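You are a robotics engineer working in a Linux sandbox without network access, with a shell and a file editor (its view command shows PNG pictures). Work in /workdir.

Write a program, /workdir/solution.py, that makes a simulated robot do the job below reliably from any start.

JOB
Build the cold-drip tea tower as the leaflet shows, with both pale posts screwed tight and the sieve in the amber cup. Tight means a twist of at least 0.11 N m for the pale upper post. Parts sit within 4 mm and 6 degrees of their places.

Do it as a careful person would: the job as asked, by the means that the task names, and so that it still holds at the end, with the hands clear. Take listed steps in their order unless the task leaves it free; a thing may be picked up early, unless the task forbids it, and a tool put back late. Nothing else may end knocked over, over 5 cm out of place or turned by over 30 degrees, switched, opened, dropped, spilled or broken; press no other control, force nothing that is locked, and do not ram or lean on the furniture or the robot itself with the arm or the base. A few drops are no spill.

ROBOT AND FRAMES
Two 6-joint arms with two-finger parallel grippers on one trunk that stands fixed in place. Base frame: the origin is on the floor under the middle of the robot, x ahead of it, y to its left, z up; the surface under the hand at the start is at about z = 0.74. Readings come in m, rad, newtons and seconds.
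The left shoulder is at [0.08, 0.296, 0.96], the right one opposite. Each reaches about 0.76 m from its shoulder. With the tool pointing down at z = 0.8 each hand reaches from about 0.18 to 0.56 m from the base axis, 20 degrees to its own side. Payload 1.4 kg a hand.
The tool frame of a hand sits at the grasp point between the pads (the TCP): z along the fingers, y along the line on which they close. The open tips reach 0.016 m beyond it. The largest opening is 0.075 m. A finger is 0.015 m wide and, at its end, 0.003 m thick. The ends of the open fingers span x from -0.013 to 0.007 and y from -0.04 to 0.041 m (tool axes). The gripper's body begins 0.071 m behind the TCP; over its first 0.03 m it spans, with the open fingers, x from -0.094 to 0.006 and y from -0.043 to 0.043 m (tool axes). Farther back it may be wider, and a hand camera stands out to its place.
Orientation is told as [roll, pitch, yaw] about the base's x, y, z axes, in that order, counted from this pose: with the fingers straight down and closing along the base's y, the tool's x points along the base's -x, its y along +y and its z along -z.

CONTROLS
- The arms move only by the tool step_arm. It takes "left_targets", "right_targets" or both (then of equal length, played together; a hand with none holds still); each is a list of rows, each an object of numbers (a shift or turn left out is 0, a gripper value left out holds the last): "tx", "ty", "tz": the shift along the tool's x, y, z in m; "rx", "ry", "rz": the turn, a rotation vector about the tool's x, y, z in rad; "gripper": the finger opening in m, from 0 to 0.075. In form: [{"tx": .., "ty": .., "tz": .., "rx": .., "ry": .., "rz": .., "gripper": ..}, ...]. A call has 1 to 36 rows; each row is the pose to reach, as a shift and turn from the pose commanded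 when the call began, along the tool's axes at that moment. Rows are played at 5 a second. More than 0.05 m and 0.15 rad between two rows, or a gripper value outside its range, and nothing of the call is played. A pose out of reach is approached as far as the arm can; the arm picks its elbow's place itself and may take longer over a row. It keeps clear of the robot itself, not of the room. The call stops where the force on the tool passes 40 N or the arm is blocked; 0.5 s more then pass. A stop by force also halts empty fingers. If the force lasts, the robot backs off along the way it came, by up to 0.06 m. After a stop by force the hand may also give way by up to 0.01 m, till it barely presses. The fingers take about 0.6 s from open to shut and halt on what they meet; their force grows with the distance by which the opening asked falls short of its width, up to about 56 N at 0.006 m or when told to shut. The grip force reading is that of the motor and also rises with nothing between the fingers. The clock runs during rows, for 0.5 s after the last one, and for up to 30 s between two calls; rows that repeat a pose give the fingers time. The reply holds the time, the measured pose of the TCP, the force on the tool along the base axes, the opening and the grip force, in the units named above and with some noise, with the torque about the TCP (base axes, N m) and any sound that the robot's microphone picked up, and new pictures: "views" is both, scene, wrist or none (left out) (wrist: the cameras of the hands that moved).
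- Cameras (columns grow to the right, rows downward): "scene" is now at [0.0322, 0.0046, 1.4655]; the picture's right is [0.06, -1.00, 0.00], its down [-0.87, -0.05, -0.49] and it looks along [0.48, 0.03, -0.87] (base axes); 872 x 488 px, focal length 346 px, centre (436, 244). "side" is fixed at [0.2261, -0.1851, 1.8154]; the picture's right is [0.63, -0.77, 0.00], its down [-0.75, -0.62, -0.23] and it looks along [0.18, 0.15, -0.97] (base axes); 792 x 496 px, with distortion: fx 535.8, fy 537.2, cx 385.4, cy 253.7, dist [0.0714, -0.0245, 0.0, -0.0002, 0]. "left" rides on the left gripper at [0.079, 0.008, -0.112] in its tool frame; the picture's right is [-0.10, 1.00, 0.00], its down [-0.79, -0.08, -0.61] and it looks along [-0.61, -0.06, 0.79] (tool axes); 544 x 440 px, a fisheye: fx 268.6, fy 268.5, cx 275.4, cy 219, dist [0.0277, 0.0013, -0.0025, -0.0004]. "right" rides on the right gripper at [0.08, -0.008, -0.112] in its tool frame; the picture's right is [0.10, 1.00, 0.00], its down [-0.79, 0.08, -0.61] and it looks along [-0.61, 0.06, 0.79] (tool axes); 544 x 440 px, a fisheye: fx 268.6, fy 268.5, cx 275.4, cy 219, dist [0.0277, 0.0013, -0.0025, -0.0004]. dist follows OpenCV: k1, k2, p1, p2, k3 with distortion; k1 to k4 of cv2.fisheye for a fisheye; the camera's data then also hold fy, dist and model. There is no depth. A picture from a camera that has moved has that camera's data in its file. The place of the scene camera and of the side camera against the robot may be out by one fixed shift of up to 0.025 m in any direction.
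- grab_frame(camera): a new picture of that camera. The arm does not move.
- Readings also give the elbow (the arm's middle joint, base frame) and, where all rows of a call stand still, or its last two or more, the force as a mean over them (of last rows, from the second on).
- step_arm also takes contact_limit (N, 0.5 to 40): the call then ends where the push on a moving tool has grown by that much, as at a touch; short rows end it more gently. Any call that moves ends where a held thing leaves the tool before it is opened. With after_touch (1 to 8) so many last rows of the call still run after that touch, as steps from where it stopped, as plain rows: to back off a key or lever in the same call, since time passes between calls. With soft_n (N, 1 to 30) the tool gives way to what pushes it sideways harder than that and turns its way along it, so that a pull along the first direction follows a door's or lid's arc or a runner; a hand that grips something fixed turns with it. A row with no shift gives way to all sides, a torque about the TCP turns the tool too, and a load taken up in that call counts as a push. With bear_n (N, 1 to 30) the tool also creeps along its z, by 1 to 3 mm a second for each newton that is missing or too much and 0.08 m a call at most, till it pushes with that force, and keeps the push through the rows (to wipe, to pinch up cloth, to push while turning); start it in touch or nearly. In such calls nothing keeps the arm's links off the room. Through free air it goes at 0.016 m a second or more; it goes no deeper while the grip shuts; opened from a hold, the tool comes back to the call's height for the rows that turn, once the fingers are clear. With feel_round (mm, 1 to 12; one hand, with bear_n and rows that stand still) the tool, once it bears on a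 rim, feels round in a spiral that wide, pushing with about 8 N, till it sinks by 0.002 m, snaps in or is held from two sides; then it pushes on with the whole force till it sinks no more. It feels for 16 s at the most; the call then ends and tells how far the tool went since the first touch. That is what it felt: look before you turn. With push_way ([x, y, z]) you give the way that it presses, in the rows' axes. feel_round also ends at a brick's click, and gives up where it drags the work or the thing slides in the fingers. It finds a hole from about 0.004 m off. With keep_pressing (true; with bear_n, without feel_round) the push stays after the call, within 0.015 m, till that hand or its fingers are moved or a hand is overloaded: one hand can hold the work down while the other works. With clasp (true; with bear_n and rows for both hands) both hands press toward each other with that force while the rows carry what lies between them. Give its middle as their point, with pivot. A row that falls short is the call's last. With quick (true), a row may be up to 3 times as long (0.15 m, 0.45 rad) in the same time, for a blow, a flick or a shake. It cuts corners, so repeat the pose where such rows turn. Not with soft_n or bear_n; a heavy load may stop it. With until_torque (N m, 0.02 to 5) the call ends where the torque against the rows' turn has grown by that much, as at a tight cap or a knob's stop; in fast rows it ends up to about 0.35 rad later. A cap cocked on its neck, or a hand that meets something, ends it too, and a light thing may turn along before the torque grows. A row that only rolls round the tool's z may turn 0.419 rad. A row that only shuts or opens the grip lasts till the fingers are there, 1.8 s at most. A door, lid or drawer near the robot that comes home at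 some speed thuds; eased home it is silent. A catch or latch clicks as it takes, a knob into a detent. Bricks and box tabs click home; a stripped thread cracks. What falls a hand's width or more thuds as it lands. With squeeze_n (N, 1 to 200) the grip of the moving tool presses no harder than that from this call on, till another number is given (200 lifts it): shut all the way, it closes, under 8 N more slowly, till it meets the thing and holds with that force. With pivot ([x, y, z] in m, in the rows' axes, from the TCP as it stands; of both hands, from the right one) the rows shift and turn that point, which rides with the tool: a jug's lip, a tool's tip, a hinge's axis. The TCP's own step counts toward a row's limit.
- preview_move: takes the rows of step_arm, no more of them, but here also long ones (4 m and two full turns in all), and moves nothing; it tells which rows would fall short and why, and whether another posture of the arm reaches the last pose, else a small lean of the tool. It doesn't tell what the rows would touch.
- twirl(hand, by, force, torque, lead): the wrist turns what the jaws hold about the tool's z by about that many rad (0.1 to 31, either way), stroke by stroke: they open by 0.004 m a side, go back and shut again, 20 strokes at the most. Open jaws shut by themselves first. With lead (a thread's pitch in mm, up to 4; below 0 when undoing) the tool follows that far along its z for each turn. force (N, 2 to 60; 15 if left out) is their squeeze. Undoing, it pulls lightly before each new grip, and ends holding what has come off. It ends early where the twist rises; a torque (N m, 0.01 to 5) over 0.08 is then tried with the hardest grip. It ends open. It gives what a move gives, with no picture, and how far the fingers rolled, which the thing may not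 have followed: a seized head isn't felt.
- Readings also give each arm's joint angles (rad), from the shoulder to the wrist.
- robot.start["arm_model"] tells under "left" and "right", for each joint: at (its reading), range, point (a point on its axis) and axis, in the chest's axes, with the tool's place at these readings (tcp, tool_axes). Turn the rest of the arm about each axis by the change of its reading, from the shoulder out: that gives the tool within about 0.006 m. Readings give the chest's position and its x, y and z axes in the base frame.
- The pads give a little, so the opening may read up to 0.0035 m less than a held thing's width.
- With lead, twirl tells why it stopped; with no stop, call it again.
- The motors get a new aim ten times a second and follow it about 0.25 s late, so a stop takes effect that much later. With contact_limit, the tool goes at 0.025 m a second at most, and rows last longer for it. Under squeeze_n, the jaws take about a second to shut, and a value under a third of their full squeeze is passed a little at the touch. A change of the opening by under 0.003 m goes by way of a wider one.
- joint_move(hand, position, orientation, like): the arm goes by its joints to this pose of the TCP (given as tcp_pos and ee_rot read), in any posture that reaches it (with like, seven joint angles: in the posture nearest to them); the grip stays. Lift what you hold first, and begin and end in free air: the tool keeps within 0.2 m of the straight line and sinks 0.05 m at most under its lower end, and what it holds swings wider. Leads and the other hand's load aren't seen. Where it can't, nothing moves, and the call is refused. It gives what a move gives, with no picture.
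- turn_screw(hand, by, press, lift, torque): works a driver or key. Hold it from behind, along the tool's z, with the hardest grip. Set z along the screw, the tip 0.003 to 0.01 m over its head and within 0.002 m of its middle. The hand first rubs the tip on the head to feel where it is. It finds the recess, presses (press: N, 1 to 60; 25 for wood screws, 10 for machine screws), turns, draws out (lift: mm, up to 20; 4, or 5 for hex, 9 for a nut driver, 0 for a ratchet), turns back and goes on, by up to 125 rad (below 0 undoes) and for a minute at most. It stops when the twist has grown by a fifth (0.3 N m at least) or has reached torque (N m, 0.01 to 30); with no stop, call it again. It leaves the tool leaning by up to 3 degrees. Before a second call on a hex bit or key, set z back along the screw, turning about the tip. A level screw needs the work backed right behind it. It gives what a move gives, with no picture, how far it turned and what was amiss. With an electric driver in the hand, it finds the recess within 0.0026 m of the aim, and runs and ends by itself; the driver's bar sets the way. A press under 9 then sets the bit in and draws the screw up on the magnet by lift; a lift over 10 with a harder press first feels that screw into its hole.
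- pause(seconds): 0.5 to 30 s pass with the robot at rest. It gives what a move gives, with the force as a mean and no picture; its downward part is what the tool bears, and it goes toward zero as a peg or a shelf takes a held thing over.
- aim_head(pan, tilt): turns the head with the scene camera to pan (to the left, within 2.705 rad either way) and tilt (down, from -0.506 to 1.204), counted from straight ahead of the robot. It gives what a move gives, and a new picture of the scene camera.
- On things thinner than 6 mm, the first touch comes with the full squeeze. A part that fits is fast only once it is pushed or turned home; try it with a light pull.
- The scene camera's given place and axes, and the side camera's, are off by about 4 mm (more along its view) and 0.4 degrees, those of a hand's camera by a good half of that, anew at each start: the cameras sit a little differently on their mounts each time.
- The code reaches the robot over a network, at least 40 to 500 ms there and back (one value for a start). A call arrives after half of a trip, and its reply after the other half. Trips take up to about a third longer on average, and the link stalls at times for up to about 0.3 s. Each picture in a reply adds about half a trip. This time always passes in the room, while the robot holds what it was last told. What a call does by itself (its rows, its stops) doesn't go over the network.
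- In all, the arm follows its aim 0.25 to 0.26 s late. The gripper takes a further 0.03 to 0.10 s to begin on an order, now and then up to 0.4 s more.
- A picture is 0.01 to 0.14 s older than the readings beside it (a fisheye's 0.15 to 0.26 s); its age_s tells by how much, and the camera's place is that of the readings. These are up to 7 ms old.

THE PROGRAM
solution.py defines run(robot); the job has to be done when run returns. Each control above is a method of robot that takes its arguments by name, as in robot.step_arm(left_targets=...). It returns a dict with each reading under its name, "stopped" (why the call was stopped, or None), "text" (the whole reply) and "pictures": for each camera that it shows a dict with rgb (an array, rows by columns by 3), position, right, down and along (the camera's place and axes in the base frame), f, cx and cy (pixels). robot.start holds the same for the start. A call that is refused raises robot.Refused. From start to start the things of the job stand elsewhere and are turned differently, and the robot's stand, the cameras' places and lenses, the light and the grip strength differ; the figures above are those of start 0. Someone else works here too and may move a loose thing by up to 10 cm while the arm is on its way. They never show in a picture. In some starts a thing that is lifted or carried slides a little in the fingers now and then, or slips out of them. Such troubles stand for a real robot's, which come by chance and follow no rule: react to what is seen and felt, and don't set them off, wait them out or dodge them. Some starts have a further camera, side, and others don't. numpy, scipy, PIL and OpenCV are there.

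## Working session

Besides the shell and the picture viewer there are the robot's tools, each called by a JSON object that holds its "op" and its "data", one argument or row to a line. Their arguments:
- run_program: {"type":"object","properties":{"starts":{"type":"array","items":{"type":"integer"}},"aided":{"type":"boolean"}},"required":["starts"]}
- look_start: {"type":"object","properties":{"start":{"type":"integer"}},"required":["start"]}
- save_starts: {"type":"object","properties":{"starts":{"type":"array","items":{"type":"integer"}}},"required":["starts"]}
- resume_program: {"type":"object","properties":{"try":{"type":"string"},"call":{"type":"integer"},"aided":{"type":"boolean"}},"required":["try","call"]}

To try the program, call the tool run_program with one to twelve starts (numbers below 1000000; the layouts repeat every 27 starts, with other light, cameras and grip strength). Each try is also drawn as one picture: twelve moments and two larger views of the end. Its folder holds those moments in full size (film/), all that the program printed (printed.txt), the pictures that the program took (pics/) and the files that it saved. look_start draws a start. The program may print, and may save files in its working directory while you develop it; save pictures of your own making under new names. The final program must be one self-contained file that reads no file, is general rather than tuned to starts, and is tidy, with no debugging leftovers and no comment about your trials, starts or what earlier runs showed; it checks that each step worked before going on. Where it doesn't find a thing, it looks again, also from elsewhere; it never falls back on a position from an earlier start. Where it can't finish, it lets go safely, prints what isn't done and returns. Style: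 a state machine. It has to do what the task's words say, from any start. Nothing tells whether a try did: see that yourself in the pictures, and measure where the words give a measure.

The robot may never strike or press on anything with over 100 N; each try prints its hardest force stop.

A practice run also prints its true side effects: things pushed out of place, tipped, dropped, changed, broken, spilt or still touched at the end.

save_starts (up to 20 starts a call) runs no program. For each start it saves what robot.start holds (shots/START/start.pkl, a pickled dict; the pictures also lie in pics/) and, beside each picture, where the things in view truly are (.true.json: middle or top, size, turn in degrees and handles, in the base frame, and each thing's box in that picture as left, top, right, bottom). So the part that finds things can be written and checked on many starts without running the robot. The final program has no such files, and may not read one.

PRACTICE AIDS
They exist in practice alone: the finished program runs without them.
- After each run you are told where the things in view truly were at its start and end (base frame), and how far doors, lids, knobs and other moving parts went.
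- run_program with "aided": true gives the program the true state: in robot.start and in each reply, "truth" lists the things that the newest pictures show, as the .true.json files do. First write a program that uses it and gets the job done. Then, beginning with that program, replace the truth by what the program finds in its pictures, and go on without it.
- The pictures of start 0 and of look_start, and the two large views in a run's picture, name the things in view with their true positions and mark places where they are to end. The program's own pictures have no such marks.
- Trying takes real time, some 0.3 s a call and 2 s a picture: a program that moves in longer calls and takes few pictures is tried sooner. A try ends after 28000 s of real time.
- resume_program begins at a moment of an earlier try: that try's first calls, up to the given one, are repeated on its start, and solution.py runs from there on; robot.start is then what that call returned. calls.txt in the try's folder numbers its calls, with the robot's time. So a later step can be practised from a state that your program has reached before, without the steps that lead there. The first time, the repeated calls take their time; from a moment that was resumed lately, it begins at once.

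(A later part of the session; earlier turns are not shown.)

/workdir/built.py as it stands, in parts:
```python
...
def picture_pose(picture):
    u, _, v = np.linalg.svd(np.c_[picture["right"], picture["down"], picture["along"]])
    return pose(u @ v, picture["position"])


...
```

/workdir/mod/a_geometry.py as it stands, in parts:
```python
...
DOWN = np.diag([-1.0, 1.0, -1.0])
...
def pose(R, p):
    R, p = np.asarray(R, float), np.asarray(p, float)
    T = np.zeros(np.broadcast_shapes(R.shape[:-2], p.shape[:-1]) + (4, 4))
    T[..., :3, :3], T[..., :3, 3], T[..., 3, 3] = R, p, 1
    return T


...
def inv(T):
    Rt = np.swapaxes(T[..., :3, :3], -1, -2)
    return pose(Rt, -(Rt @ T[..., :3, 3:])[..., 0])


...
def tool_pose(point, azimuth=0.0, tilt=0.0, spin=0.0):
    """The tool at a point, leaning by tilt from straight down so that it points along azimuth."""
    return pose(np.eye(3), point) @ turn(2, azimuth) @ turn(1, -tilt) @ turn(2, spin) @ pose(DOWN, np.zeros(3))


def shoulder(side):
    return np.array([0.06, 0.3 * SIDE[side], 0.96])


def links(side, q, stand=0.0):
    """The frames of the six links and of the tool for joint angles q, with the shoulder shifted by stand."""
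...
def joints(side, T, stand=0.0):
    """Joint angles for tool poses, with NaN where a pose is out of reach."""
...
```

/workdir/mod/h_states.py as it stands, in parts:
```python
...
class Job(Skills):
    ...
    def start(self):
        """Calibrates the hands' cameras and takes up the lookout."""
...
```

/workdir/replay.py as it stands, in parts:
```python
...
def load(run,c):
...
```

```bash
cd /workdir; head -c 1500 runs/029_start655/calls.txt; echo; wc -l runs/029_start655/calls.txt; grep -n -i -E "reach|stopp" runs/029_start655/calls.txt | cut -c1-400 | tail -20; cat devkit.py; cat inject.json
```

```text
1 1.4 s aim_head
2 4.2 s step_arm
3 8.5 s step_arm
4 9.8 s pause
5 10.1 s grab_frame
6 10.7 s grab_frame
7 11.1 s grab_frame
8 44.5 s step_arm
9 45.9 s pause
10 46.2 s grab_frame
11 46.7 s grab_frame
12 47.2 s grab_frame
13 66.8 s step_arm
14 68.1 s pause
15 68.4 s grab_frame
16 68.9 s grab_frame
17 69.4 s grab_frame
18 85.8 s pause
19 86.1 s grab_frame
20 92.3 s step_arm
21 93.7 s pause
22 94.0 s grab_frame
23 95.8 s pause
24 96.2 s grab_frame
25 98.7 s step_arm
26 100.0 s pause
27 100.3 s grab_frame
28 102.3 s step_arm
29 103.7 s pause
30 104.0 s grab_frame
31 106.5 s step_arm
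32 107.8 s step_arm
33 109.0 s step_arm
34 111.1 s step_arm
35 113.6 s step_arm
36 114.9 s pause
37 115.2 s grab_frame
38 123.1 s step_arm
39 128.3 s step_arm
40 129.6 s pause
41 129.9 s grab_frame
42 130.4 s grab_frame
43 132.9 s step_arm
44 134.2 s pause
45 134.6 s grab_frame
46 135.1 s grab_frame
47 137.1 s step_arm
48 138.3 s step_arm
49 139.5 s step_arm
50 140.7 s step_arm
51 142.0 s step_arm
52 143.2 s step_arm
53 144.5 s pause
54 144.9 s grab_frame
55 145.3 s grab_frame
56 147.8 s step_arm
57 149.8 s step_arm
58 151.2 s pause
59 151.5 s grab_frame
60 152.0 s grab_frame
61 154.1 s pause
62 154.5 s grab_frame
63 161.3 s step_arm
64 162.7 s pause
65 163.0 s grab_frame
66 165.1 s pause
67 165.4 s grab_frame
68 167.4 s step_arm
69 168.8 s pause
70 169.1 s grab_frame
71 171.4 s step_arm
72 172.8 s pause
73 173.1 s grab_frame
74 175.7 s step_arm
75 177.0 s step_arm
76 178.3 s step_arm
77 179.9 s step_
675 runs/029_start655/calls.txt
# logging, overlays and checkpoints for development runs
from devrun import *
import h_states,b_parts,b_shapes,d_vision,io,traceback,resource
from h_states import *
SH={id(v):k for m in (b_shapes,b_parts,h_states) for k,v in vars(m).items() if isinstance(v,Shape)}
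class Lite:
    """robot proxy: counts calls, notes true moves"""
    def __init__(s,robot): s.robot=robot; s.start=robot.start; s.Refused=robot.Refused; s.n=0; s.t=0; s.seen={}; s.truth=[]; s.note(robot.start)
    def note(s,r):
        s.t=r.get('time_s',s.t); T=r.get('truth') or []
        job=STATE.get('job')
        for t in (T.get('things',[]) if isinstance(T,dict) else T):
            c=np.array(t['centre']); old=s.seen.setdefault(t['name'],[]); s.truth.append((s.n,t['name'],c,t.get('tilt'),t.get('yaw')))
            d=min([norm(c-o) for o in old],default=1)
            if d>.004:
                old.append(c); twins=2 if t['name'] in('dark lower post','pale upper post','wooden yoke') else 1
                inhand=job and any(h.gap<.066 and norm(h.world()[:3,3]-c)<.11 for h in job.hands)
                tower=job and job.built['plinth'].known() and KIND.get(t['name']) is not PLINTH and norm((job.built['plinth'].world()[:3,3]-c)[:2])<.075 and c[2]>.78
                if len(old)>twins and not inhand and not tower: log('TRUTH',t['name'],c,'off',d*1e3,'tilt',t.get('tilt'),'yaw',t.get('yaw'))
    def __getattr__(s,name):
        def f(**kw):
            s.n+=1; r=getattr(s.robot,name)(**kw); s.note(r)
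            if r.get('stopped') or r.get('heard') : log('stop',name,r.get('stopped'),r.get('heard'))
            for k in r:
                if k not in KEYS: KEYS.add(k); s.n>12 and log('KEY',k,r[k])
            return r
        return f
KEYS=set(); BACKTURN=(56,)
class P(pickle.Pickler):
    def persistent_id(s,o): return SH.get(id(o)) if isinstance(o,Shape) else ('robot' if isinstance(o,Lite) else None)
def checkpoint(job):
    r,v=job.arms.reply,job.views; job.arms.reply={k:x for k,x in r.items() if k not in('pictures','truth')}; job.views=[]
    os.makedirs('ck',exist_ok=True); P(open(f"ck/{STATE['rec'].n}.pkl",'wb')).dump(job); job.arms.reply,job.views=r,v
def restore(path,rec):
    class U(pickle.Unpickler):
        def persistent_load(s,k): return rec if k=='robot' else getattr(h_states,k)
    return U(open('/workdir/runs/'+path,'rb')).load()
STATE=dict(rec=None,n=0,fits={})
def fmt(w):
    if isinstance(w,np.ndarray) and w.shape==(6,): return '[%s mm %s deg]'%(' '.join('%.1f'%x for x in w[:3]/MM),' '.join('%.1f'%x for x in w[3:]/DEG))
    if isinstance(w,np.ndarray) and w.shape==(3,): return '[%.3f %.3f %.3f]'%tuple(w)
    if isinstance(w,(float,np.floating)): return '%.3g'%w
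    if isinstance(w,(list,tuple)): return '('+' '.join(map(fmt,w))+')'
    return str(w)[:130]
def log(*w):
    r=STATE['rec']
    if r is None: return
    if w[0]=='fits': return report(*w[1:])
    open('log.txt','a').write(f"c{r.n} p{STATE['n']} t{r.t:.0f} "+' '.join(fmt(x) for x in w if x is not None)+'\n')
    if w[0]=='STATE': checkpoint(STATE['job'])
    if w[0]=='TROUBLE' and 'Trouble' not in w[1]: open('log.txt','a').write(traceback.format_exc())
def draw(views,fits):
    os.makedirs('ov',exist_ok=True)
    for v in views:
        F=[(t,f) for (t,w),f in fits.items() if w is v]; STATE['n']+=1
        im=overlay(v,[f for _,f in F],2,label=f"p{STATE['n']} {v.camera.name} "+' '.join(f'{t.name[:5]}{f.quality:.2f}' for t,f in F[::-1]))
        cv2.imwrite(f"ov/{STATE['n']}.jpg",im[...,::-1],[1,85])
FitX=collections.namedtuple('FitX',Fit._fields+('pixels','found')); _best=Match.best
def best(self,cov):
    f=_best(self,cov)
    if sys._getframe(2).f_code.co_name in('judge','align','mount_fixture') or sys._getframe(3).f_code.co_name in('judge','align'): return f
    px,nm,_=self.layout(f.move); off,clear=self.offsets(px,nm,1.5); return FitX(*f,px,np.minimum(2*clear,1)*np.exp(-.5*(off/.7)**2))
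Match.best=best
_observe,_search=Scene.observe,Skills.search
def observe(self,views,things,covers=None):
    fits=_observe(self,views,things,covers); who=sys._getframe(1).f_code.co_name
    if who=='judge' and len(views)==3: STATE['views']=views
    return fits
def report(views,fits):
    if not hasattr(views[0],'rgb'): return
    draw(views,fits); low=[(t.name,v.camera.name[0],f.quality,f.share) for (t,v),f in fits.items() if f.quality<t.shape.good_fit-.06 and f.share>.5 and t.shape.marks]
    if low: log('low',*low)
def search(self,lately):
    STATE['views']=None; _search(self,lately); V=STATE['views']
    if V:
        b=self.scene.belief; keep=b.mean,b.cov; draw(V,_observe(self.scene,V,self.scene.placed())); b.mean,b.cov=keep
    log('doubted',[t.name for t in self.doubted],'cpu',time.process_time())
def instrument(robot):
    rec=Lite(robot); STATE['rec']=rec; Scene.observe=observe; Skills.search=search
    for m in list(sys.modules.values()):
        if getattr(m,'__file__','') and '/mod' in (m.__file__ or '') and hasattr(m,'Trouble' if 0 else 'log') and hasattr(m,'TABLE'): m.log=log
    return rec
def backturn(self,post,dark):
    _tighten(self,post,dark); arms=self.arms
    for limit in (.12,.17,.23,.3):
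        rating,hand,grasp,angle=stroke_plan(self.scene,post); gap=.039; axis=upright(post.world()); A=45*DEG
        sweep=axis@turn(2,-np.linspace(A,0,16))@grasp
        self.go(hand,[sweep[0]@shift(z=-BACK_OFF),*sweep[::3]],gap); self.look([hand],[dark,post]); y0=between(dark.world(),post.world())
        sweep=shift(*(post.world()-axis)[:3,3])@sweep; arms.line(hand,sweep[0])
        stopped=arms.follow(hand,hand.joints(sweep[1:]),0,True,until_torque=limit,squeeze_n=25)
        log('BACK',limit,lean(grasp@pose(DOWN,np.zeros(3)))/DEG,'turned',heading(hand.world()@inv(sweep[0]))/DEG,arms.reply[hand.side+'_ft_torque'][2],stopped and stopped[:60])
        arms.grip(hand,gap); arms.line(hand,hand.world()@shift(z=-BACK_OFF)); post.loosen(spread(.5,.5,.5,8)); self.look([hand],[dark,post]); log('BACK yaw',y0,between(dark.world(),post.world()))
        if not stopped: break
    _tighten(self,post,dark)
_tighten=Skills.tighten
_play,_place=Arms.play,Skills.place
INJ=dict(done=set(),rng=None)
def dropping_play(self,hand,commands,gap=None,**o):
    job=STATE['job']; name=job.todo and job.todo[0].name
    if hand.held and name in INJ['drop'] and name not in INJ['done'] and len(commands)>9 and not o and sys._getframe(2).f_code.co_name=='try_travel':
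        C=np.array(commands); ok=np.flatnonzero((norm((C[:,:3,3]-job.built['plinth'].world()[:3,3])[:,:2])>.13)&(np.arange(len(C))>3)&(np.arange(len(C))<len(C)-3))
        INJ['done'].add(name)
        if len(ok):
            k=INJ['rng'].choice(ok); g=min(hand.gap+.006,.075)
            if k>33: _play(self,hand,list(C[:k-20])); C=C[k-20:]; k=20
            rows=[dict(zip(ROW_KEYS,map(float,r))) for r in between(hand.command,C[:k+3])]
            for r in rows[k-1:]: r['gripper']=g
            self.call('step_arm',**{hand.side+'_targets':rows}); hand.command=C[k+2]; log('INJECT drop',name,C[k,:3,3])
            return _play(self,hand,[hand.command],0)
    return _play(self,hand,commands,gap,**o)
def shifting_place(self,hand,step):
    if step.name in INJ['plinth'] and ('p',step.name) not in INJ['done']:
        INJ['done'].add(('p',step.name)); p=self.built['plinth']; a=INJ['rng'].uniform(0,6.28); d=INJ['rng'].uniform(.01,.08)
        p.base=shift(d*np.cos(a),d*np.sin(a))@p.base@turn(2,INJ['rng'].normal(0,.1)); log('INJECT plinth',d)
    return _place(self,hand,step)
def run(robot):
    if 'truth' in robot.start and os.path.exists('/workdir/inject.json'):
        INJ.update(json.load(open('/workdir/inject.json')),rng=np.random.default_rng(start_no())); Arms.play=dropping_play; Skills.place=shifting_place
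        if INJ['noscrew']: Skills.tighten=lambda *a:0
    if start_no() in BACKTURN: Skills.tighten=backturn
    job=STATE['job']=Job(instrument(robot)); job.run(); pickle.dump(STATE['rec'].truth,open('truth.pkl','wb')); log('END cpu',time.process_time(),'rss',resource.getrusage(0).ru_maxrss>>10)
{"drop": ["beaker", "first dark post", "second dark post", "lower yoke", "first pale post", "second pale post", "amber cup", "sieve", "upper yoke", "blue flask", "lid"], "plinth": ["beaker"], "noscrew": true}
```

```bash
cd /workdir; awk '{print}' runs/029_start655/calls.txt | grep -n joint_move | tail -20; sed -n 555,640p runs/029_start655/calls.txt | awk '{printf "%s:%s:%s  ", $1,$2,$4}'; echo; ls runs/029_start655/pics | tail -150 | grep png | tr '\n' ' '; sed -n 1,80p mod/b_shapes.py | grep -n -E "PLATE|ARM_BALLS|CAMERA_BALL"; grep -n -A12 -E "^PLATE|^ARM_BALLS" mod/b_shapes.py
```

```text
277:277 613.6 s joint_move
281:281 620.5 s joint_move
305:305 659.7 s joint_move
369:369 854.2 s joint_move
373:373 864.4 s joint_move
397:397 906.7 s joint_move
545:545 1152.5 s joint_move
547:547 1155.7 s joint_move
552:552 1162.9 s joint_move
558:558 1180.0 s joint_move
599:599 1245.9 s joint_move
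555:1169.1:pause  556:1170.5:pause  557:1170.9:grab_frame  558:1180.0:joint_move  559:1185.7:step_arm  560:1187.0:pause  561:1187.4:grab_frame  562:1189.6:step_arm  563:1190.9:pause  564:1191.2:grab_frame  565:1193.0:step_arm  566:1194.3:step_arm  567:1195.5:step_arm  568:1196.8:step_arm  569:1198.1:pause  570:1198.4:grab_frame  571:1200.0:step_arm  572:1202.1:step_arm  573:1203.4:pause  574:1203.7:grab_frame  575:1205.6:pause  576:1205.9:grab_frame  577:1209.2:step_arm  578:1210.5:pause  579:1210.8:grab_frame  580:1212.5:pause  581:1212.8:grab_frame  582:1215.6:step_arm  583:1216.9:pause  584:1217.2:grab_frame  585:1219.2:step_arm  586:1220.5:pause  587:1220.8:grab_frame  588:1223.2:step_arm  589:1224.6:step_arm  590:1226.2:step_arm  591:1228.8:step_arm  592:1230.1:pause  593:1230.4:grab_frame  594:1238.0:step_arm  595:1239.8:step_arm  596:1242.6:pause  597:1244.0:pause  598:1244.3:grab_frame  599:1245.9:joint_move  600:1247.5:step_arm  601:1250.8:step_arm  602:1252.2:pause  603:1252.5:grab_frame  604:1253.0:grab_frame  605:1256.0:step_arm  606:1257.3:pause  607:1257.6:grab_frame  608:1258.1:grab_frame  609:1260.8:step_arm  610:1262.0:step_arm  611:1263.2:step_arm  612:1264.4:step_arm  613:1265.7:step_arm  614:1266.9:step_arm  615:1268.1:step_arm  616:1269.3:step_arm  617:1270.5:step_arm  618:1271.8:step_arm  619:1273.1:pause  620:1273.4:grab_frame  621:1273.9:grab_frame  622:1276.3:step_arm  623:1278.4:step_arm  624:1279.7:pause  625:1280.0:grab_frame  626:1280.5:grab_frame  627:1282.9:pause  628:1283.2:grab_frame  629:1290.2:step_arm  630:1296.9:step_arm  631:1298.2:pause  632:1298.5:grab_frame  633:1300.1:pause  634:1300.4:grab_frame  635:1303.9:step_arm  636:1305.2:pause  637:1305.5:grab_frame  638:1307.6:step_arm  639:1309.0:pause  640:1309.3:grab_frame  
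445_right.png 458_left.png 459_right.png 463_left.png 464_right.png 466_scene.png 470_scene.png 472_left.png 475_left.png 478_left.png 484_left.png 488_left.png 489_right.png 492_left.png 493_right.png 509_left.png 510_right.png 514_left.png 515_right.png 517_scene.png 521_scene.png 523_left.png 526_left.png 529_left.png 535_left.png 539_left.png 540_right.png 543_left.png 544_right.png 555_left.png 556_right.png 561_left.png 562_right.png 564_scene.png 567_scene.png 569_right.png 572_right.png 575_right.png 581_right.png 587_right.png 594_right.png 601_right.png 606_right.png 609_right.png 615_right.png 619_right.png 621_scene.png 624_scene.png 626_right.png 629_right.png 632_right.png 638_right.png 644_right.png 650_right.png 651_left.png 654_right.png 655_left.png 667_right.png 668_left.png 673_right.png 674_left.png 676_scene.png 680_scene.png 682_left.png 685_left.png 688_left.png 695_left.png 699_left.png 700_right.png 703_left.png 704_right.png 715_left.png 716_right.png 720_left.png 721_right.png 179:ARM_BALLS = {
180-    1: [(0, 0, z, 48) for z in (130, 200, 264)],
181-    2: [(x, 0, 60, 44) for x in (0, 60, 120, 180, 245)],
182-    3: [(0, 0, -35, 38), (0, 0, -74, 38), (55, 0, -74, 38)],
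183-    6: [(x, y, -84, 17) for x in (-78, -55, -32, -9) for y in (-30, 0, 30)]
184-       + [(-44, 0, -108, 33), (-44, 0, -136, 33), (5, 0, -112, 10), (28, 0, -112, 10), (52, 0, -112, 10)],
185-}
186-CAMERA_BALL = (86, 8, -120, 26)
187:PLATE = Shape("robot").solid(775, 896, half=(133, 423), at=(30, 0)).solid(0, 893, half=(100, 200))
188:PLATE.solid(893, 1500, 35, at=(-50, 0)).solid(893, 975, 52, at=(60, 300)).solid(893, 975, 52, at=(60, -300))
```

View /workdir/runs/029_start655/film.png

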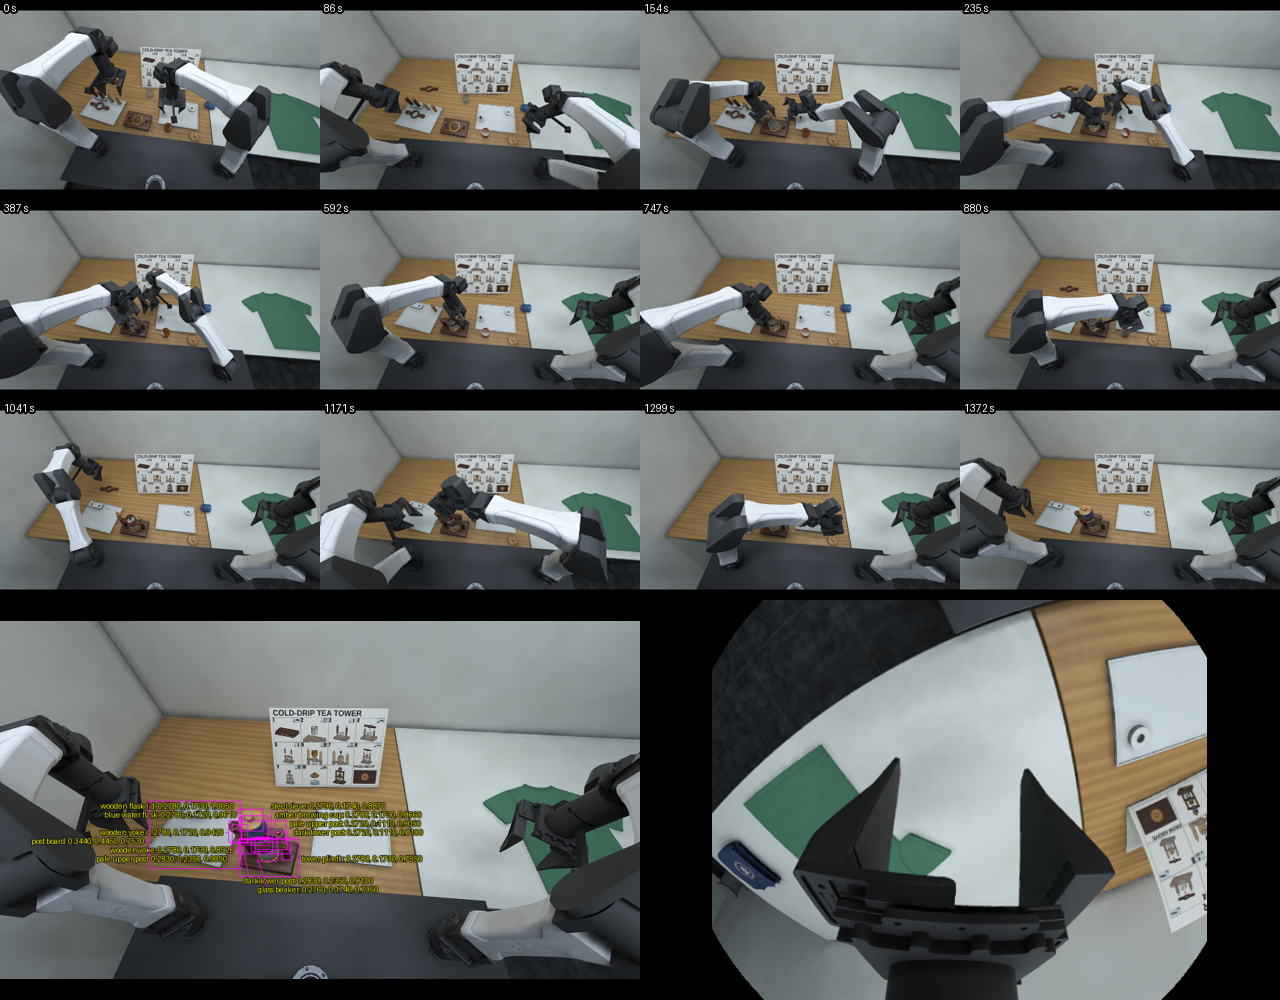

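```bash
cd /workdir; sed -n 525,560p runs/029_start655/calls.txt | awk '{printf "%s:%s:%s  ", $1,$2,$4}'; echo; sed -n 594,602p runs/029_start655/calls.txt; python3 - <<'E'
import json,glob,sys
sys.path.insert(0,'mod')
from a_geometry import *
np.set_printoptions(precision=3,suppress=True,linewidth=200)
for f in sorted(glob.glob('runs/029_start655/pics/*_left.json'))[-14:]:
    d=json.load(open(f)); print(f[-14:], {k:(np.round(v,3).tolist() if not isinstance(v,str) else v) for k,v in d.items() if k in('position','along','time_s')})
print(open(f).read())
E
```

```text
525:1113.7:pause  526:1114.0:grab_frame  527:1116.8:step_arm  528:1118.2:pause  529:1118.5:grab_frame  530:1120.5:step_arm  531:1121.8:pause  532:1122.1:grab_frame  533:1124.4:step_arm  534:1125.7:step_arm  535:1127.6:step_arm  536:1130.1:step_arm  537:1131.4:pause  538:1131.7:grab_frame  539:1136.2:step_arm  540:1143.5:step_arm  541:1146.4:step_arm  542:1149.2:pause  543:1150.5:pause  544:1150.8:grab_frame  545:1152.5:joint_move  546:1154.2:step_arm  547:1155.7:joint_move  548:1156.7:step_arm  549:1159.5:pause  550:1160.9:pause  551:1161.2:grab_frame  552:1162.9:joint_move  553:1164.6:step_arm  554:1166.3:step_arm  555:1169.1:pause  556:1170.5:pause  557:1170.9:grab_frame  558:1180.0:joint_move  559:1185.7:step_arm  560:1187.0:pause  
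594 1238.0 s step_arm
595 1239.8 s step_arm
596 1242.6 s pause
597 1244.0 s pause
598 1244.3 s grab_frame
599 1245.9 s joint_move
600 1247.5 s step_arm
601 1250.8 s step_arm
602 1252.2 s pause
/555_left.json {'position': [0.204, 0.268, 1.017], 'along': [0.538, -0.788, -0.301]}
/561_left.json {'position': [0.183, 0.294, 1.067], 'along': [0.54, -0.786, -0.302]}
/651_left.json {'position': [0.109, 0.295, 1.057], 'along': [0.881, -0.102, -0.462]}
/655_left.json {'position': [0.109, 0.295, 1.057], 'along': [0.882, -0.102, -0.461]}
/668_left.json {'position': [0.109, 0.296, 1.057], 'along': [0.882, -0.103, -0.46]}
/674_left.json {'position': [0.109, 0.296, 1.057], 'along': [0.882, -0.103, -0.46]}
/682_left.json {'position': [0.241, -0.054, 0.939], 'along': [-0.157, -0.987, -0.024]}
/685_left.json {'position': [0.245, -0.053, 0.841], 'along': [-0.167, -0.986, -0.024]}
/688_left.json {'position': [0.241, -0.077, 0.824], 'along': [-0.16, -0.987, -0.025]}
/695_left.json {'position': [0.236, -0.101, 0.836], 'along': [-0.16, -0.987, -0.022]}
/699_left.json {'position': [0.149, 0.212, 1.081], 'along': [0.891, -0.453, -0.023]}
/703_left.json {'position': [0.149, 0.216, 1.067], 'along': [0.905, -0.425, -0.017]}
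/715_left.json {'position': [0.15, 0.216, 1.049], 'along': [0.908, -0.42, -0.016]}
/720_left.json {'position': [0.108, 0.229, 1.092], 'along': [0.907, -0.421, -0.016]}
{"position": [0.1079, 0.2293, 1.0915], "right": [0.421, 0.9039, 0.0756], "down": [-0.0171, -0.0754, 0.997], "along": [0.9069, -0.421, -0.0163], "f": 268.6, "cx": 275.4, "cy": 219.0, "fy": 268.5, "dist": [0.0277, 0.0013, -0.0025, -0.0004], "model": "fisheye", "age_s": 0.153}
```

```bash
cd /workdir; cat > an40.py <<'E'
import json,glob,sys,pickle
sys.path.insert(0,'mod')
from h_states import *
np.set_printoptions(precision=3,suppress=True,linewidth=200)
s=pickle.load(open('shots/0/start.pkl','rb'))
read=pose(Rotation.from_euler('xyz',s['left_ee_rot']).as_matrix()@DOWN,s['left_tcp_pos'])
mount=inv(read)@picture_pose(s['pictures']['left'])
print(s['arm_model']['left'])
for n in (561,651,720):
    d=json.load(open(f'runs/029_start655/pics/{n}_left.json')); T=picture_pose(d)@inv(mount); q=joints('left',T)
    print(n,T[:3,3],q)
    qs=joints('left',tool_pose((0.24,0.46,0.99),0.5)); print('stow',qs)
    for a in np.linspace(0,1,11):
        qq=q+(qs-q)*a; F=links('left',qq); w=F[4][:3,3]-shoulder('left'); print('  ',qq,'wrist',w,'r',w@F[0][:3,0],'elbow',F[2][:3,3],'tcp',F[-1][:3,3])
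E
python3 an40.py
```

```text
{'at': [0.20508, 0.29636, 0.0, 1.53711, 1.3001, 1.56591, 0.19809], 'range': [[-2.58309, 3.01942], [-1.53589, 2.05949], [0.0, 0.0], [0.03491, 3.05433], [-1.53589, 1.53589], [0.03491, 3.10669], [-2.05949, 2.05949]], 'point': [[0.06, 0.3, -0.0409], [0.0796, 0.2959, 0.0], [0.0796, 0.2959, 0.0], [0.155, 0.2802, 0.2525], [0.4019, 0.2289, 0.2469], [0.4412, 0.2207, 0.1732], [0.4028, 0.2285, 0.1376]], 'axis': [[0.0, 0.0, -1.0], [0.2036, 0.9791, 0.0], [0.0, 0.0, 0.0], [0.2036, 0.9791, 0.0], [0.2036, 0.9791, 0.0], [0.979, -0.2036, 0.0082], [-0.0071, 0.0064, 1.0]], 'slides': [False, False, False, False, False, False, False], 'tcp': [0.3597, 0.228, 0.0063], 'tool_axes': [[-1.0, 0.007, -0.0071], [0.0071, 1.0, -0.0064], [0.0071, -0.0064, -1.0]]}
561 [0.257 0.187 1.021] [-0.458 -0.558  2.132  0.979 -0.198 -0.448]
stow [ 0.692  0.044  1.741  1.357 -0.    -0.192]
   [-0.458 -0.558  2.132  0.979 -0.198 -0.448] wrist [ 0.149 -0.074  0.222] r 0.16652515181286945 elbow [-0.047  0.353  1.184] tcp [0.257 0.187 1.021]
   [-0.343 -0.498  2.093  1.017 -0.178 -0.422] wrist [ 0.167 -0.06   0.222] r 0.1777635054228056 elbow [-0.04   0.336  1.192] tcp [0.27  0.212 1.018]
   [-0.228 -0.437  2.053  1.055 -0.158 -0.397] wrist [ 0.184 -0.043  0.222] r 0.18921943814824324 elbow [-0.029  0.321  1.199] tcp [0.281 0.239 1.015]
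   [-0.113 -0.377  2.014  1.092 -0.139 -0.371] wrist [ 0.2   -0.023  0.221] r 0.2008542482178935 elbow [-0.017  0.309  1.205] tcp [0.288 0.267 1.012]
   [ 0.002 -0.317  1.975  1.13  -0.119 -0.345] wrist [0.213 0.    0.22 ] r 0.2126282157722511 elbow [-0.002  0.3    1.211] tcp [0.292 0.296 1.009]
   [ 0.117 -0.257  1.936  1.168 -0.099 -0.32 ] wrist [0.223 0.026 0.218] r 0.22450074770625986 elbow [0.013 0.295 1.215] tcp [0.292 0.325 1.006]
   [ 0.232 -0.196  1.897  1.206 -0.079 -0.294] wrist [0.23  0.054 0.215] r 0.2364305258926613 elbow [0.029 0.293 1.219] tcp [0.288 0.353 1.003]
   [ 0.347 -0.136  1.858  1.243 -0.059 -0.269] wrist [0.234 0.084 0.211] r 0.24837565824129523 elbow [0.045 0.295 1.222] tcp [0.281 0.382 1.   ]
   [ 0.462 -0.076  1.819  1.281 -0.04  -0.243] wrist [0.233 0.116 0.207] r 0.2602938320390941 elbow [0.06  0.3   1.223] tcp [0.271 0.409 0.996]
   [ 0.577 -0.016  1.78   1.319 -0.02  -0.217] wrist [0.228 0.148 0.202] r 0.2721424690070322 elbow [0.073 0.309 1.224] tcp [0.257 0.436 0.993]
   [ 0.692  0.044  1.741  1.357  0.    -0.192] wrist [0.219 0.181 0.196] r 0.2838788815038743 elbow [0.084 0.32  1.224] tcp [0.24 0.46 0.99]
651 [0.228 0.28  0.99 ] [ 0.09  -0.633  2.239  1.124 -0.196  0.052]
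stow [ 0.692  0.044  1.741  1.357 -0.    -0.192]
   [ 0.09  -0.633  2.239  1.124 -0.196  0.052] wrist [0.14  0.013 0.196] r 0.14039299106873268 elbow [-0.076  0.288  1.173] tcp [0.228 0.28  0.99 ]
   [ 0.15  -0.565  2.189  1.147 -0.176  0.027] wrist [0.152 0.023 0.201] r 0.15322284226962699 elbow [-0.06   0.282  1.183] tcp [0.234 0.296 0.993]
   [ 0.21  -0.497  2.139  1.171 -0.157  0.003] wrist [0.163 0.035 0.204] r 0.16657654357909246 elbow [-0.044  0.278  1.192] tcp [0.24  0.312 0.995]
   [ 0.27  -0.43   2.089  1.194 -0.137 -0.021] wrist [0.174 0.048 0.207] r 0.1803879803429336 elbow [-0.027  0.276  1.2  ] tcp [0.244 0.328 0.996]
   [ 0.33  -0.362  2.04   1.217 -0.118 -0.046] wrist [0.184 0.063 0.209] r 0.19458848153101566 elbow [-0.01   0.276  1.207] tcp [0.248 0.346 0.998]
   [ 0.391 -0.294  1.99   1.24  -0.098 -0.07 ] wrist [0.193 0.08  0.209] r 0.2091071479371615 elbow [0.008 0.278 1.213] tcp [0.25  0.364 0.998]
   [ 0.451 -0.227  1.94   1.264 -0.078 -0.094] wrist [0.201 0.098 0.209] r 0.2238711908824274 elbow [0.025 0.283 1.217] tcp [0.251 0.383 0.998]
   [ 0.511 -0.159  1.89   1.287 -0.059 -0.119] wrist [0.208 0.117 0.207] r 0.23880627984415884 elbow [0.041 0.289 1.221] tcp [0.251 0.402 0.997]
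   [ 0.571 -0.091  1.84   1.31  -0.039 -0.143] wrist [0.214 0.137 0.205] r 0.2538368973919975 elbow [0.057 0.298 1.223] tcp [0.249 0.421 0.995]
   [ 0.632 -0.023  1.79   1.333 -0.02  -0.167] wrist [0.217 0.159 0.201] r 0.2688866997782479 elbow [0.071 0.308 1.224] tcp [0.245 0.44  0.993]
   [ 0.692  0.044  1.741  1.357  0.    -0.192] wrist [0.219 0.181 0.196] r 0.28387888150387436 elbow [0.084 0.32  1.224] tcp [0.24 0.46 0.99]
720 [0.232 0.172 1.084] [-0.869 -0.746  2.069  0.982  0.378  0.324]
stow [ 0.692  0.044  1.741  1.357 -0.    -0.192]
   [-0.869 -0.746  2.069  0.982  0.378  0.324] wrist [ 0.077 -0.091  0.262] r 0.11866098094452013 elbow [-0.043  0.422  1.154] tcp [0.232 0.172 1.084]
   [-0.713 -0.667  2.036  1.02   0.34   0.272] wrist [ 0.102 -0.089  0.261] r 0.13540198116390356 elbow [-0.048  0.394  1.167] tcp [0.251 0.193 1.075]
   [-0.557 -0.588  2.004  1.057  0.303  0.221] wrist [ 0.129 -0.08   0.259] r 0.15232328436041276 elbow [-0.047  0.367  1.18 ] tcp [0.267 0.219 1.065]
   [-0.401 -0.509  1.971  1.095  0.265  0.169] wrist [ 0.156 -0.066  0.255] r 0.1693422173284838 elbow [-0.04   0.342  1.191] tcp [0.279 0.247 1.056]
   [-0.245 -0.43   1.938  1.132  0.227  0.118] wrist [ 0.181 -0.045  0.25 ] r 0.18637369882521285 elbow [-0.027  0.322  1.2  ] tcp [0.288 0.277 1.046]
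   [-0.089 -0.351  1.905  1.169  0.189  0.066] wrist [ 0.203 -0.018  0.244] r 0.20333070747686158 elbow [-0.01   0.306  1.208] tcp [0.291 0.308 1.037]
   [ 0.068 -0.272  1.872  1.207  0.151  0.015] wrist [0.22  0.015 0.237] r 0.22012476472381037 elbow [0.009 0.297 1.214] tcp [0.29  0.34  1.027]
   [ 0.224 -0.193  1.839  1.244  0.113 -0.037] wrist [0.231 0.052 0.229] r 0.23666643005148358 elbow [0.03  0.293 1.219] tcp [0.285 0.372 1.018]
   [ 0.38  -0.114  1.806  1.282  0.076 -0.089] wrist [0.235 0.094 0.219] r 0.2528658056775735 elbow [0.051 0.296 1.222] tcp [0.274 0.403 1.009]
   [ 0.536 -0.035  1.773  1.319  0.038 -0.14 ] wrist [0.231 0.137 0.208] r 0.26863304780480324 elbow [0.069 0.306 1.224] tcp [0.259 0.433 0.999]
   [ 0.692  0.044  1.741  1.357  0.    -0.192] wrist [0.219 0.181 0.196] r 0.28387888150387436 elbow [0.084 0.32  1.224] tcp [0.24 0.46 0.99]
```

```bash
cd /workdir; nproc; free -g | head -2; grep -n -E "TROUBLE|stop |TRUTH|held|STATE (TAKE|DELIVER|RECOVER)" runs/027_start432/log.txt | grep -v torque | cut -c1-220 | head -90; cat stub.py; cat devrun.py | head -40
```

```text
2
               total        used        free      shared  buff/cache   available
Mem:               3           0           3           0           0           3
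26:c21 p10 t90 STATE TAKE beaker
32:c38 p15 t117 held 0.0532 [1.5 0.0 -1.3 mm 0.1 0.1 -0.2 deg]
33:c38 p15 t117 STATE DELIVER beaker
42:c65 p24 t161 STATE TAKE first dark post
48:c82 p29 t188 held 0.0206 [-0.3 0.2 -0.8 mm 0.3 0.6 -0.1 deg]
49:c82 p29 t188 STATE DELIVER first dark post
58:c112 p38 t240 STATE TAKE second dark post
65:c130 p43 t267 held 0.0205 [-0.8 0.1 -0.5 mm 0.1 0.0 -0.4 deg]
66:c130 p43 t267 STATE DELIVER second dark post
75:c157 p52 t307 STATE TAKE lower yoke
81:c174 p57 t335 held 0.058 [0.1 0.2 -0.0 mm 0.0 0.2 -0.2 deg]
82:c174 p57 t335 STATE DELIVER lower yoke
83:c176 p57 t347 stop step_arm stopped in row 14 (left hand): the held thing left the tool; the commanded pose is now the measured one
85:c176 p57 t347 KEY stopped in row 14 (left hand) the held thing left the tool; the commanded pose is now the measured one
86:c176 p57 t347 TROUBLE Trouble('the yoke slipped')
87:c176 p57 t347 STATE RECOVER lower yoke
93:c184 p61 t366 STATE TAKE lower yoke
99:c202 p66 t394 held 0.0585 [0.5 0.1 0.6 mm -0.3 -0.4 -0.0 deg]
100:c202 p66 t394 STATE DELIVER lower yoke
109:c233 p75 t441 STATE TAKE first pale post
116:c251 p80 t467 held 0.0203 [-3.5 0.1 0.3 mm 0.2 -1.0 -0.7 deg]
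117:c251 p80 t467 STATE DELIVER first pale post
157:c343 p97 t719 STATE TAKE second pale post
164:c361 p102 t745 held 0.0205 [-0.5 0.1 -0.4 mm -0.0 0.4 -0.7 deg]
165:c361 p102 t745 STATE DELIVER second pale post
203:c457 p119 t1003 STATE TAKE amber cup
210:c475 p124 t1031 held 0.053 [0.3 0.1 0.2 mm 0.1 0.1 -0.1 deg]
211:c475 p124 t1031 STATE DELIVER amber cup
220:c507 p133 t1079 STATE TAKE sieve
226:c524 p138 t1107 held 0.0137 [-1.4 -0.0 -2.1 mm -0.1 -1.0 0.1 deg]
227:c524 p138 t1107 STATE DELIVER sieve
236:c557 p147 t1164 STATE TAKE upper yoke
242:c574 p152 t1191 held 0.0584 [-0.5 0.3 -0.9 mm 1.5 -0.0 1.1 deg]
243:c574 p152 t1191 STATE DELIVER upper yoke
252:c602 p161 t1241 STATE TAKE blue flask
258:c619 p166 t1272 held 0.0571 [0.0 -0.0 -0.4 mm -0.2 -0.4 -0.2 deg]
259:c619 p166 t1272 STATE DELIVER blue flask
277:c696 p178 t1373 TROUBLE Trouble('the blue flask does not go in')
278:c696 p178 t1373 STATE RECOVER blue flask
281:c700 p179 t1380 STATE DELIVER blue flask
291:c719 p184 t1415 STATE TAKE blue flask
298:c738 p189 t1449 held 0.0573 [-0.1 0.1 -2.4 mm -0.2 -0.7 0.4 deg]
299:c738 p189 t1449 STATE DELIVER blue flask
300:c739 p189 t1453 stop step_arm stopped in row 8 (left hand): the held thing left the tool; the commanded pose is now the measured one
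301:c739 p189 t1453 KEY stopped in row 8 (left hand) the held thing left the tool; the commanded pose is now the measured one
302:c739 p189 t1453 TROUBLE Trouble('the blue flask slipped')
303:c739 p189 t1453 STATE RECOVER blue flask
309:c747 p193 t1478 STATE TAKE blue flask
315:c765 p198 t1504 held 0.0574 [0.1 0.0 1.3 mm 0.1 -0.5 -0.1 deg]
316:c765 p198 t1504 STATE DELIVER blue flask
325:c798 p207 t1554 TROUBLE Trouble('no grasp brings the lid to its place')
326:c798 p207 t1554 STATE RECOVER lid
332:c805 p211 t1574 STATE TAKE lid
339:c823 p216 t1603 held 0.0184 [-0.9 0.1 1.5 mm -0.3 -0.6 0.3 deg]
340:c823 p216 t1603 STATE DELIVER lid
import os; os.environ['OMP_NUM_THREADS']=os.environ['OPENBLAS_NUM_THREADS']='1'
import sys; sys.path.insert(0,'/workdir')
from devkit import run
# development run support (aided start, recording)
from dev import *
from f_motion import *
import glob,os
cv2.setNumThreads(1)
KIND={'tower plinth':PLINTH,'post board':BOARD,'glassware board':BOARD,'dark lower post':DARK_POST,'pale upper post':PALE_POST,'wooden yoke':YOKE,'glass beaker':BEAKER,'amber brewing cup':CUP,'steel sieve':SIEVE,'blue water flask':FLASK,'wooden flask lid':LID,'tower leaflet':LEAFLET}
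def true_pose(t):
    if t['tilt']>20 and 'flask' in t['name'] and 'lid' not in t['name']: return shift(*t['centre'])@turn(2,FLASK_POSES.get(tuple(t['centre']),t['yaw'])*DEG)@turn(1,t['tilt']*DEG)@shift(z=-.0365)
    return shift(*t['centre'][:2],t['foot_top_z'][0])@turn(2,t['yaw']*DEG)
FLASK_POSES={(.575,-.144,.771):61}
def layout(k):
    tr={}
    for f in glob.glob(f'/workdir/shots/{k%27}/pics/*.true.json'):
        for t in json.load(open(f))['things']: tr[t['name'],tuple(t['centre'])]=t
    return list(tr.values())
def aided_scene(start,k,loose=1.0):
    sc=Scene(start); L=layout(k)
    if not any('leaflet' in t['name'] for t in L):
        b=[t for t in L if t['name']=='glassware board'][0]; L.append(dict(name='tower leaflet',centre=[b['centre'][0]+.31,b['centre'][1]+.07,0],foot_top_z=[.74],yaw=-90,tilt=0))
    for t in sorted(L,key=lambda t:list(KIND).index(t['name'])):
        s=KIND[t['name']]
        b=sc.add(s.name,s).put(true_pose(t),spread(.5,.2,.05,.5) if s is PLINTH else spread(loose,.3,.1,loose))
        if s is BOARD:
            c=RACK if 'post' in t['name'] else STAND; sc.add(c.name,c).put(b.world(),spread(0,0,0,0),b)
    return sc
def named(sc,*names): return [t for n in names for t in sc.placed() if t.name==n]
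class Rec:
    """robot proxy that records replies and pictures"""
    def __init__(s,robot): s.robot=robot; s.start=robot.start; s.Refused=robot.Refused; s.log=[]; s.shots=[]; s.r=robot.start; s.tag=''
    def __getattr__(s,name):
        def f(**kw):
            r=getattr(s.robot,name)(**kw); lite={k:v for k,v in r.items() if k not in('pictures','truth','text')}
            if name=='grab_frame': s.shots.append(dict(cam=kw['camera'],tag=s.tag,pic=r['pictures'][kw['camera']],r=s.r,n=len(s.log),truth=r.get('truth')))
            else: s.r=lite
            s.log.append((name,kw,lite)); return r
        return f
    def save(s): pickle.dump(dict(shots=s.shots,log=s.log,start=s.start),open('data.pkl','wb'))
def start_no(): return int(os.getcwd().split('start')[-1])
```

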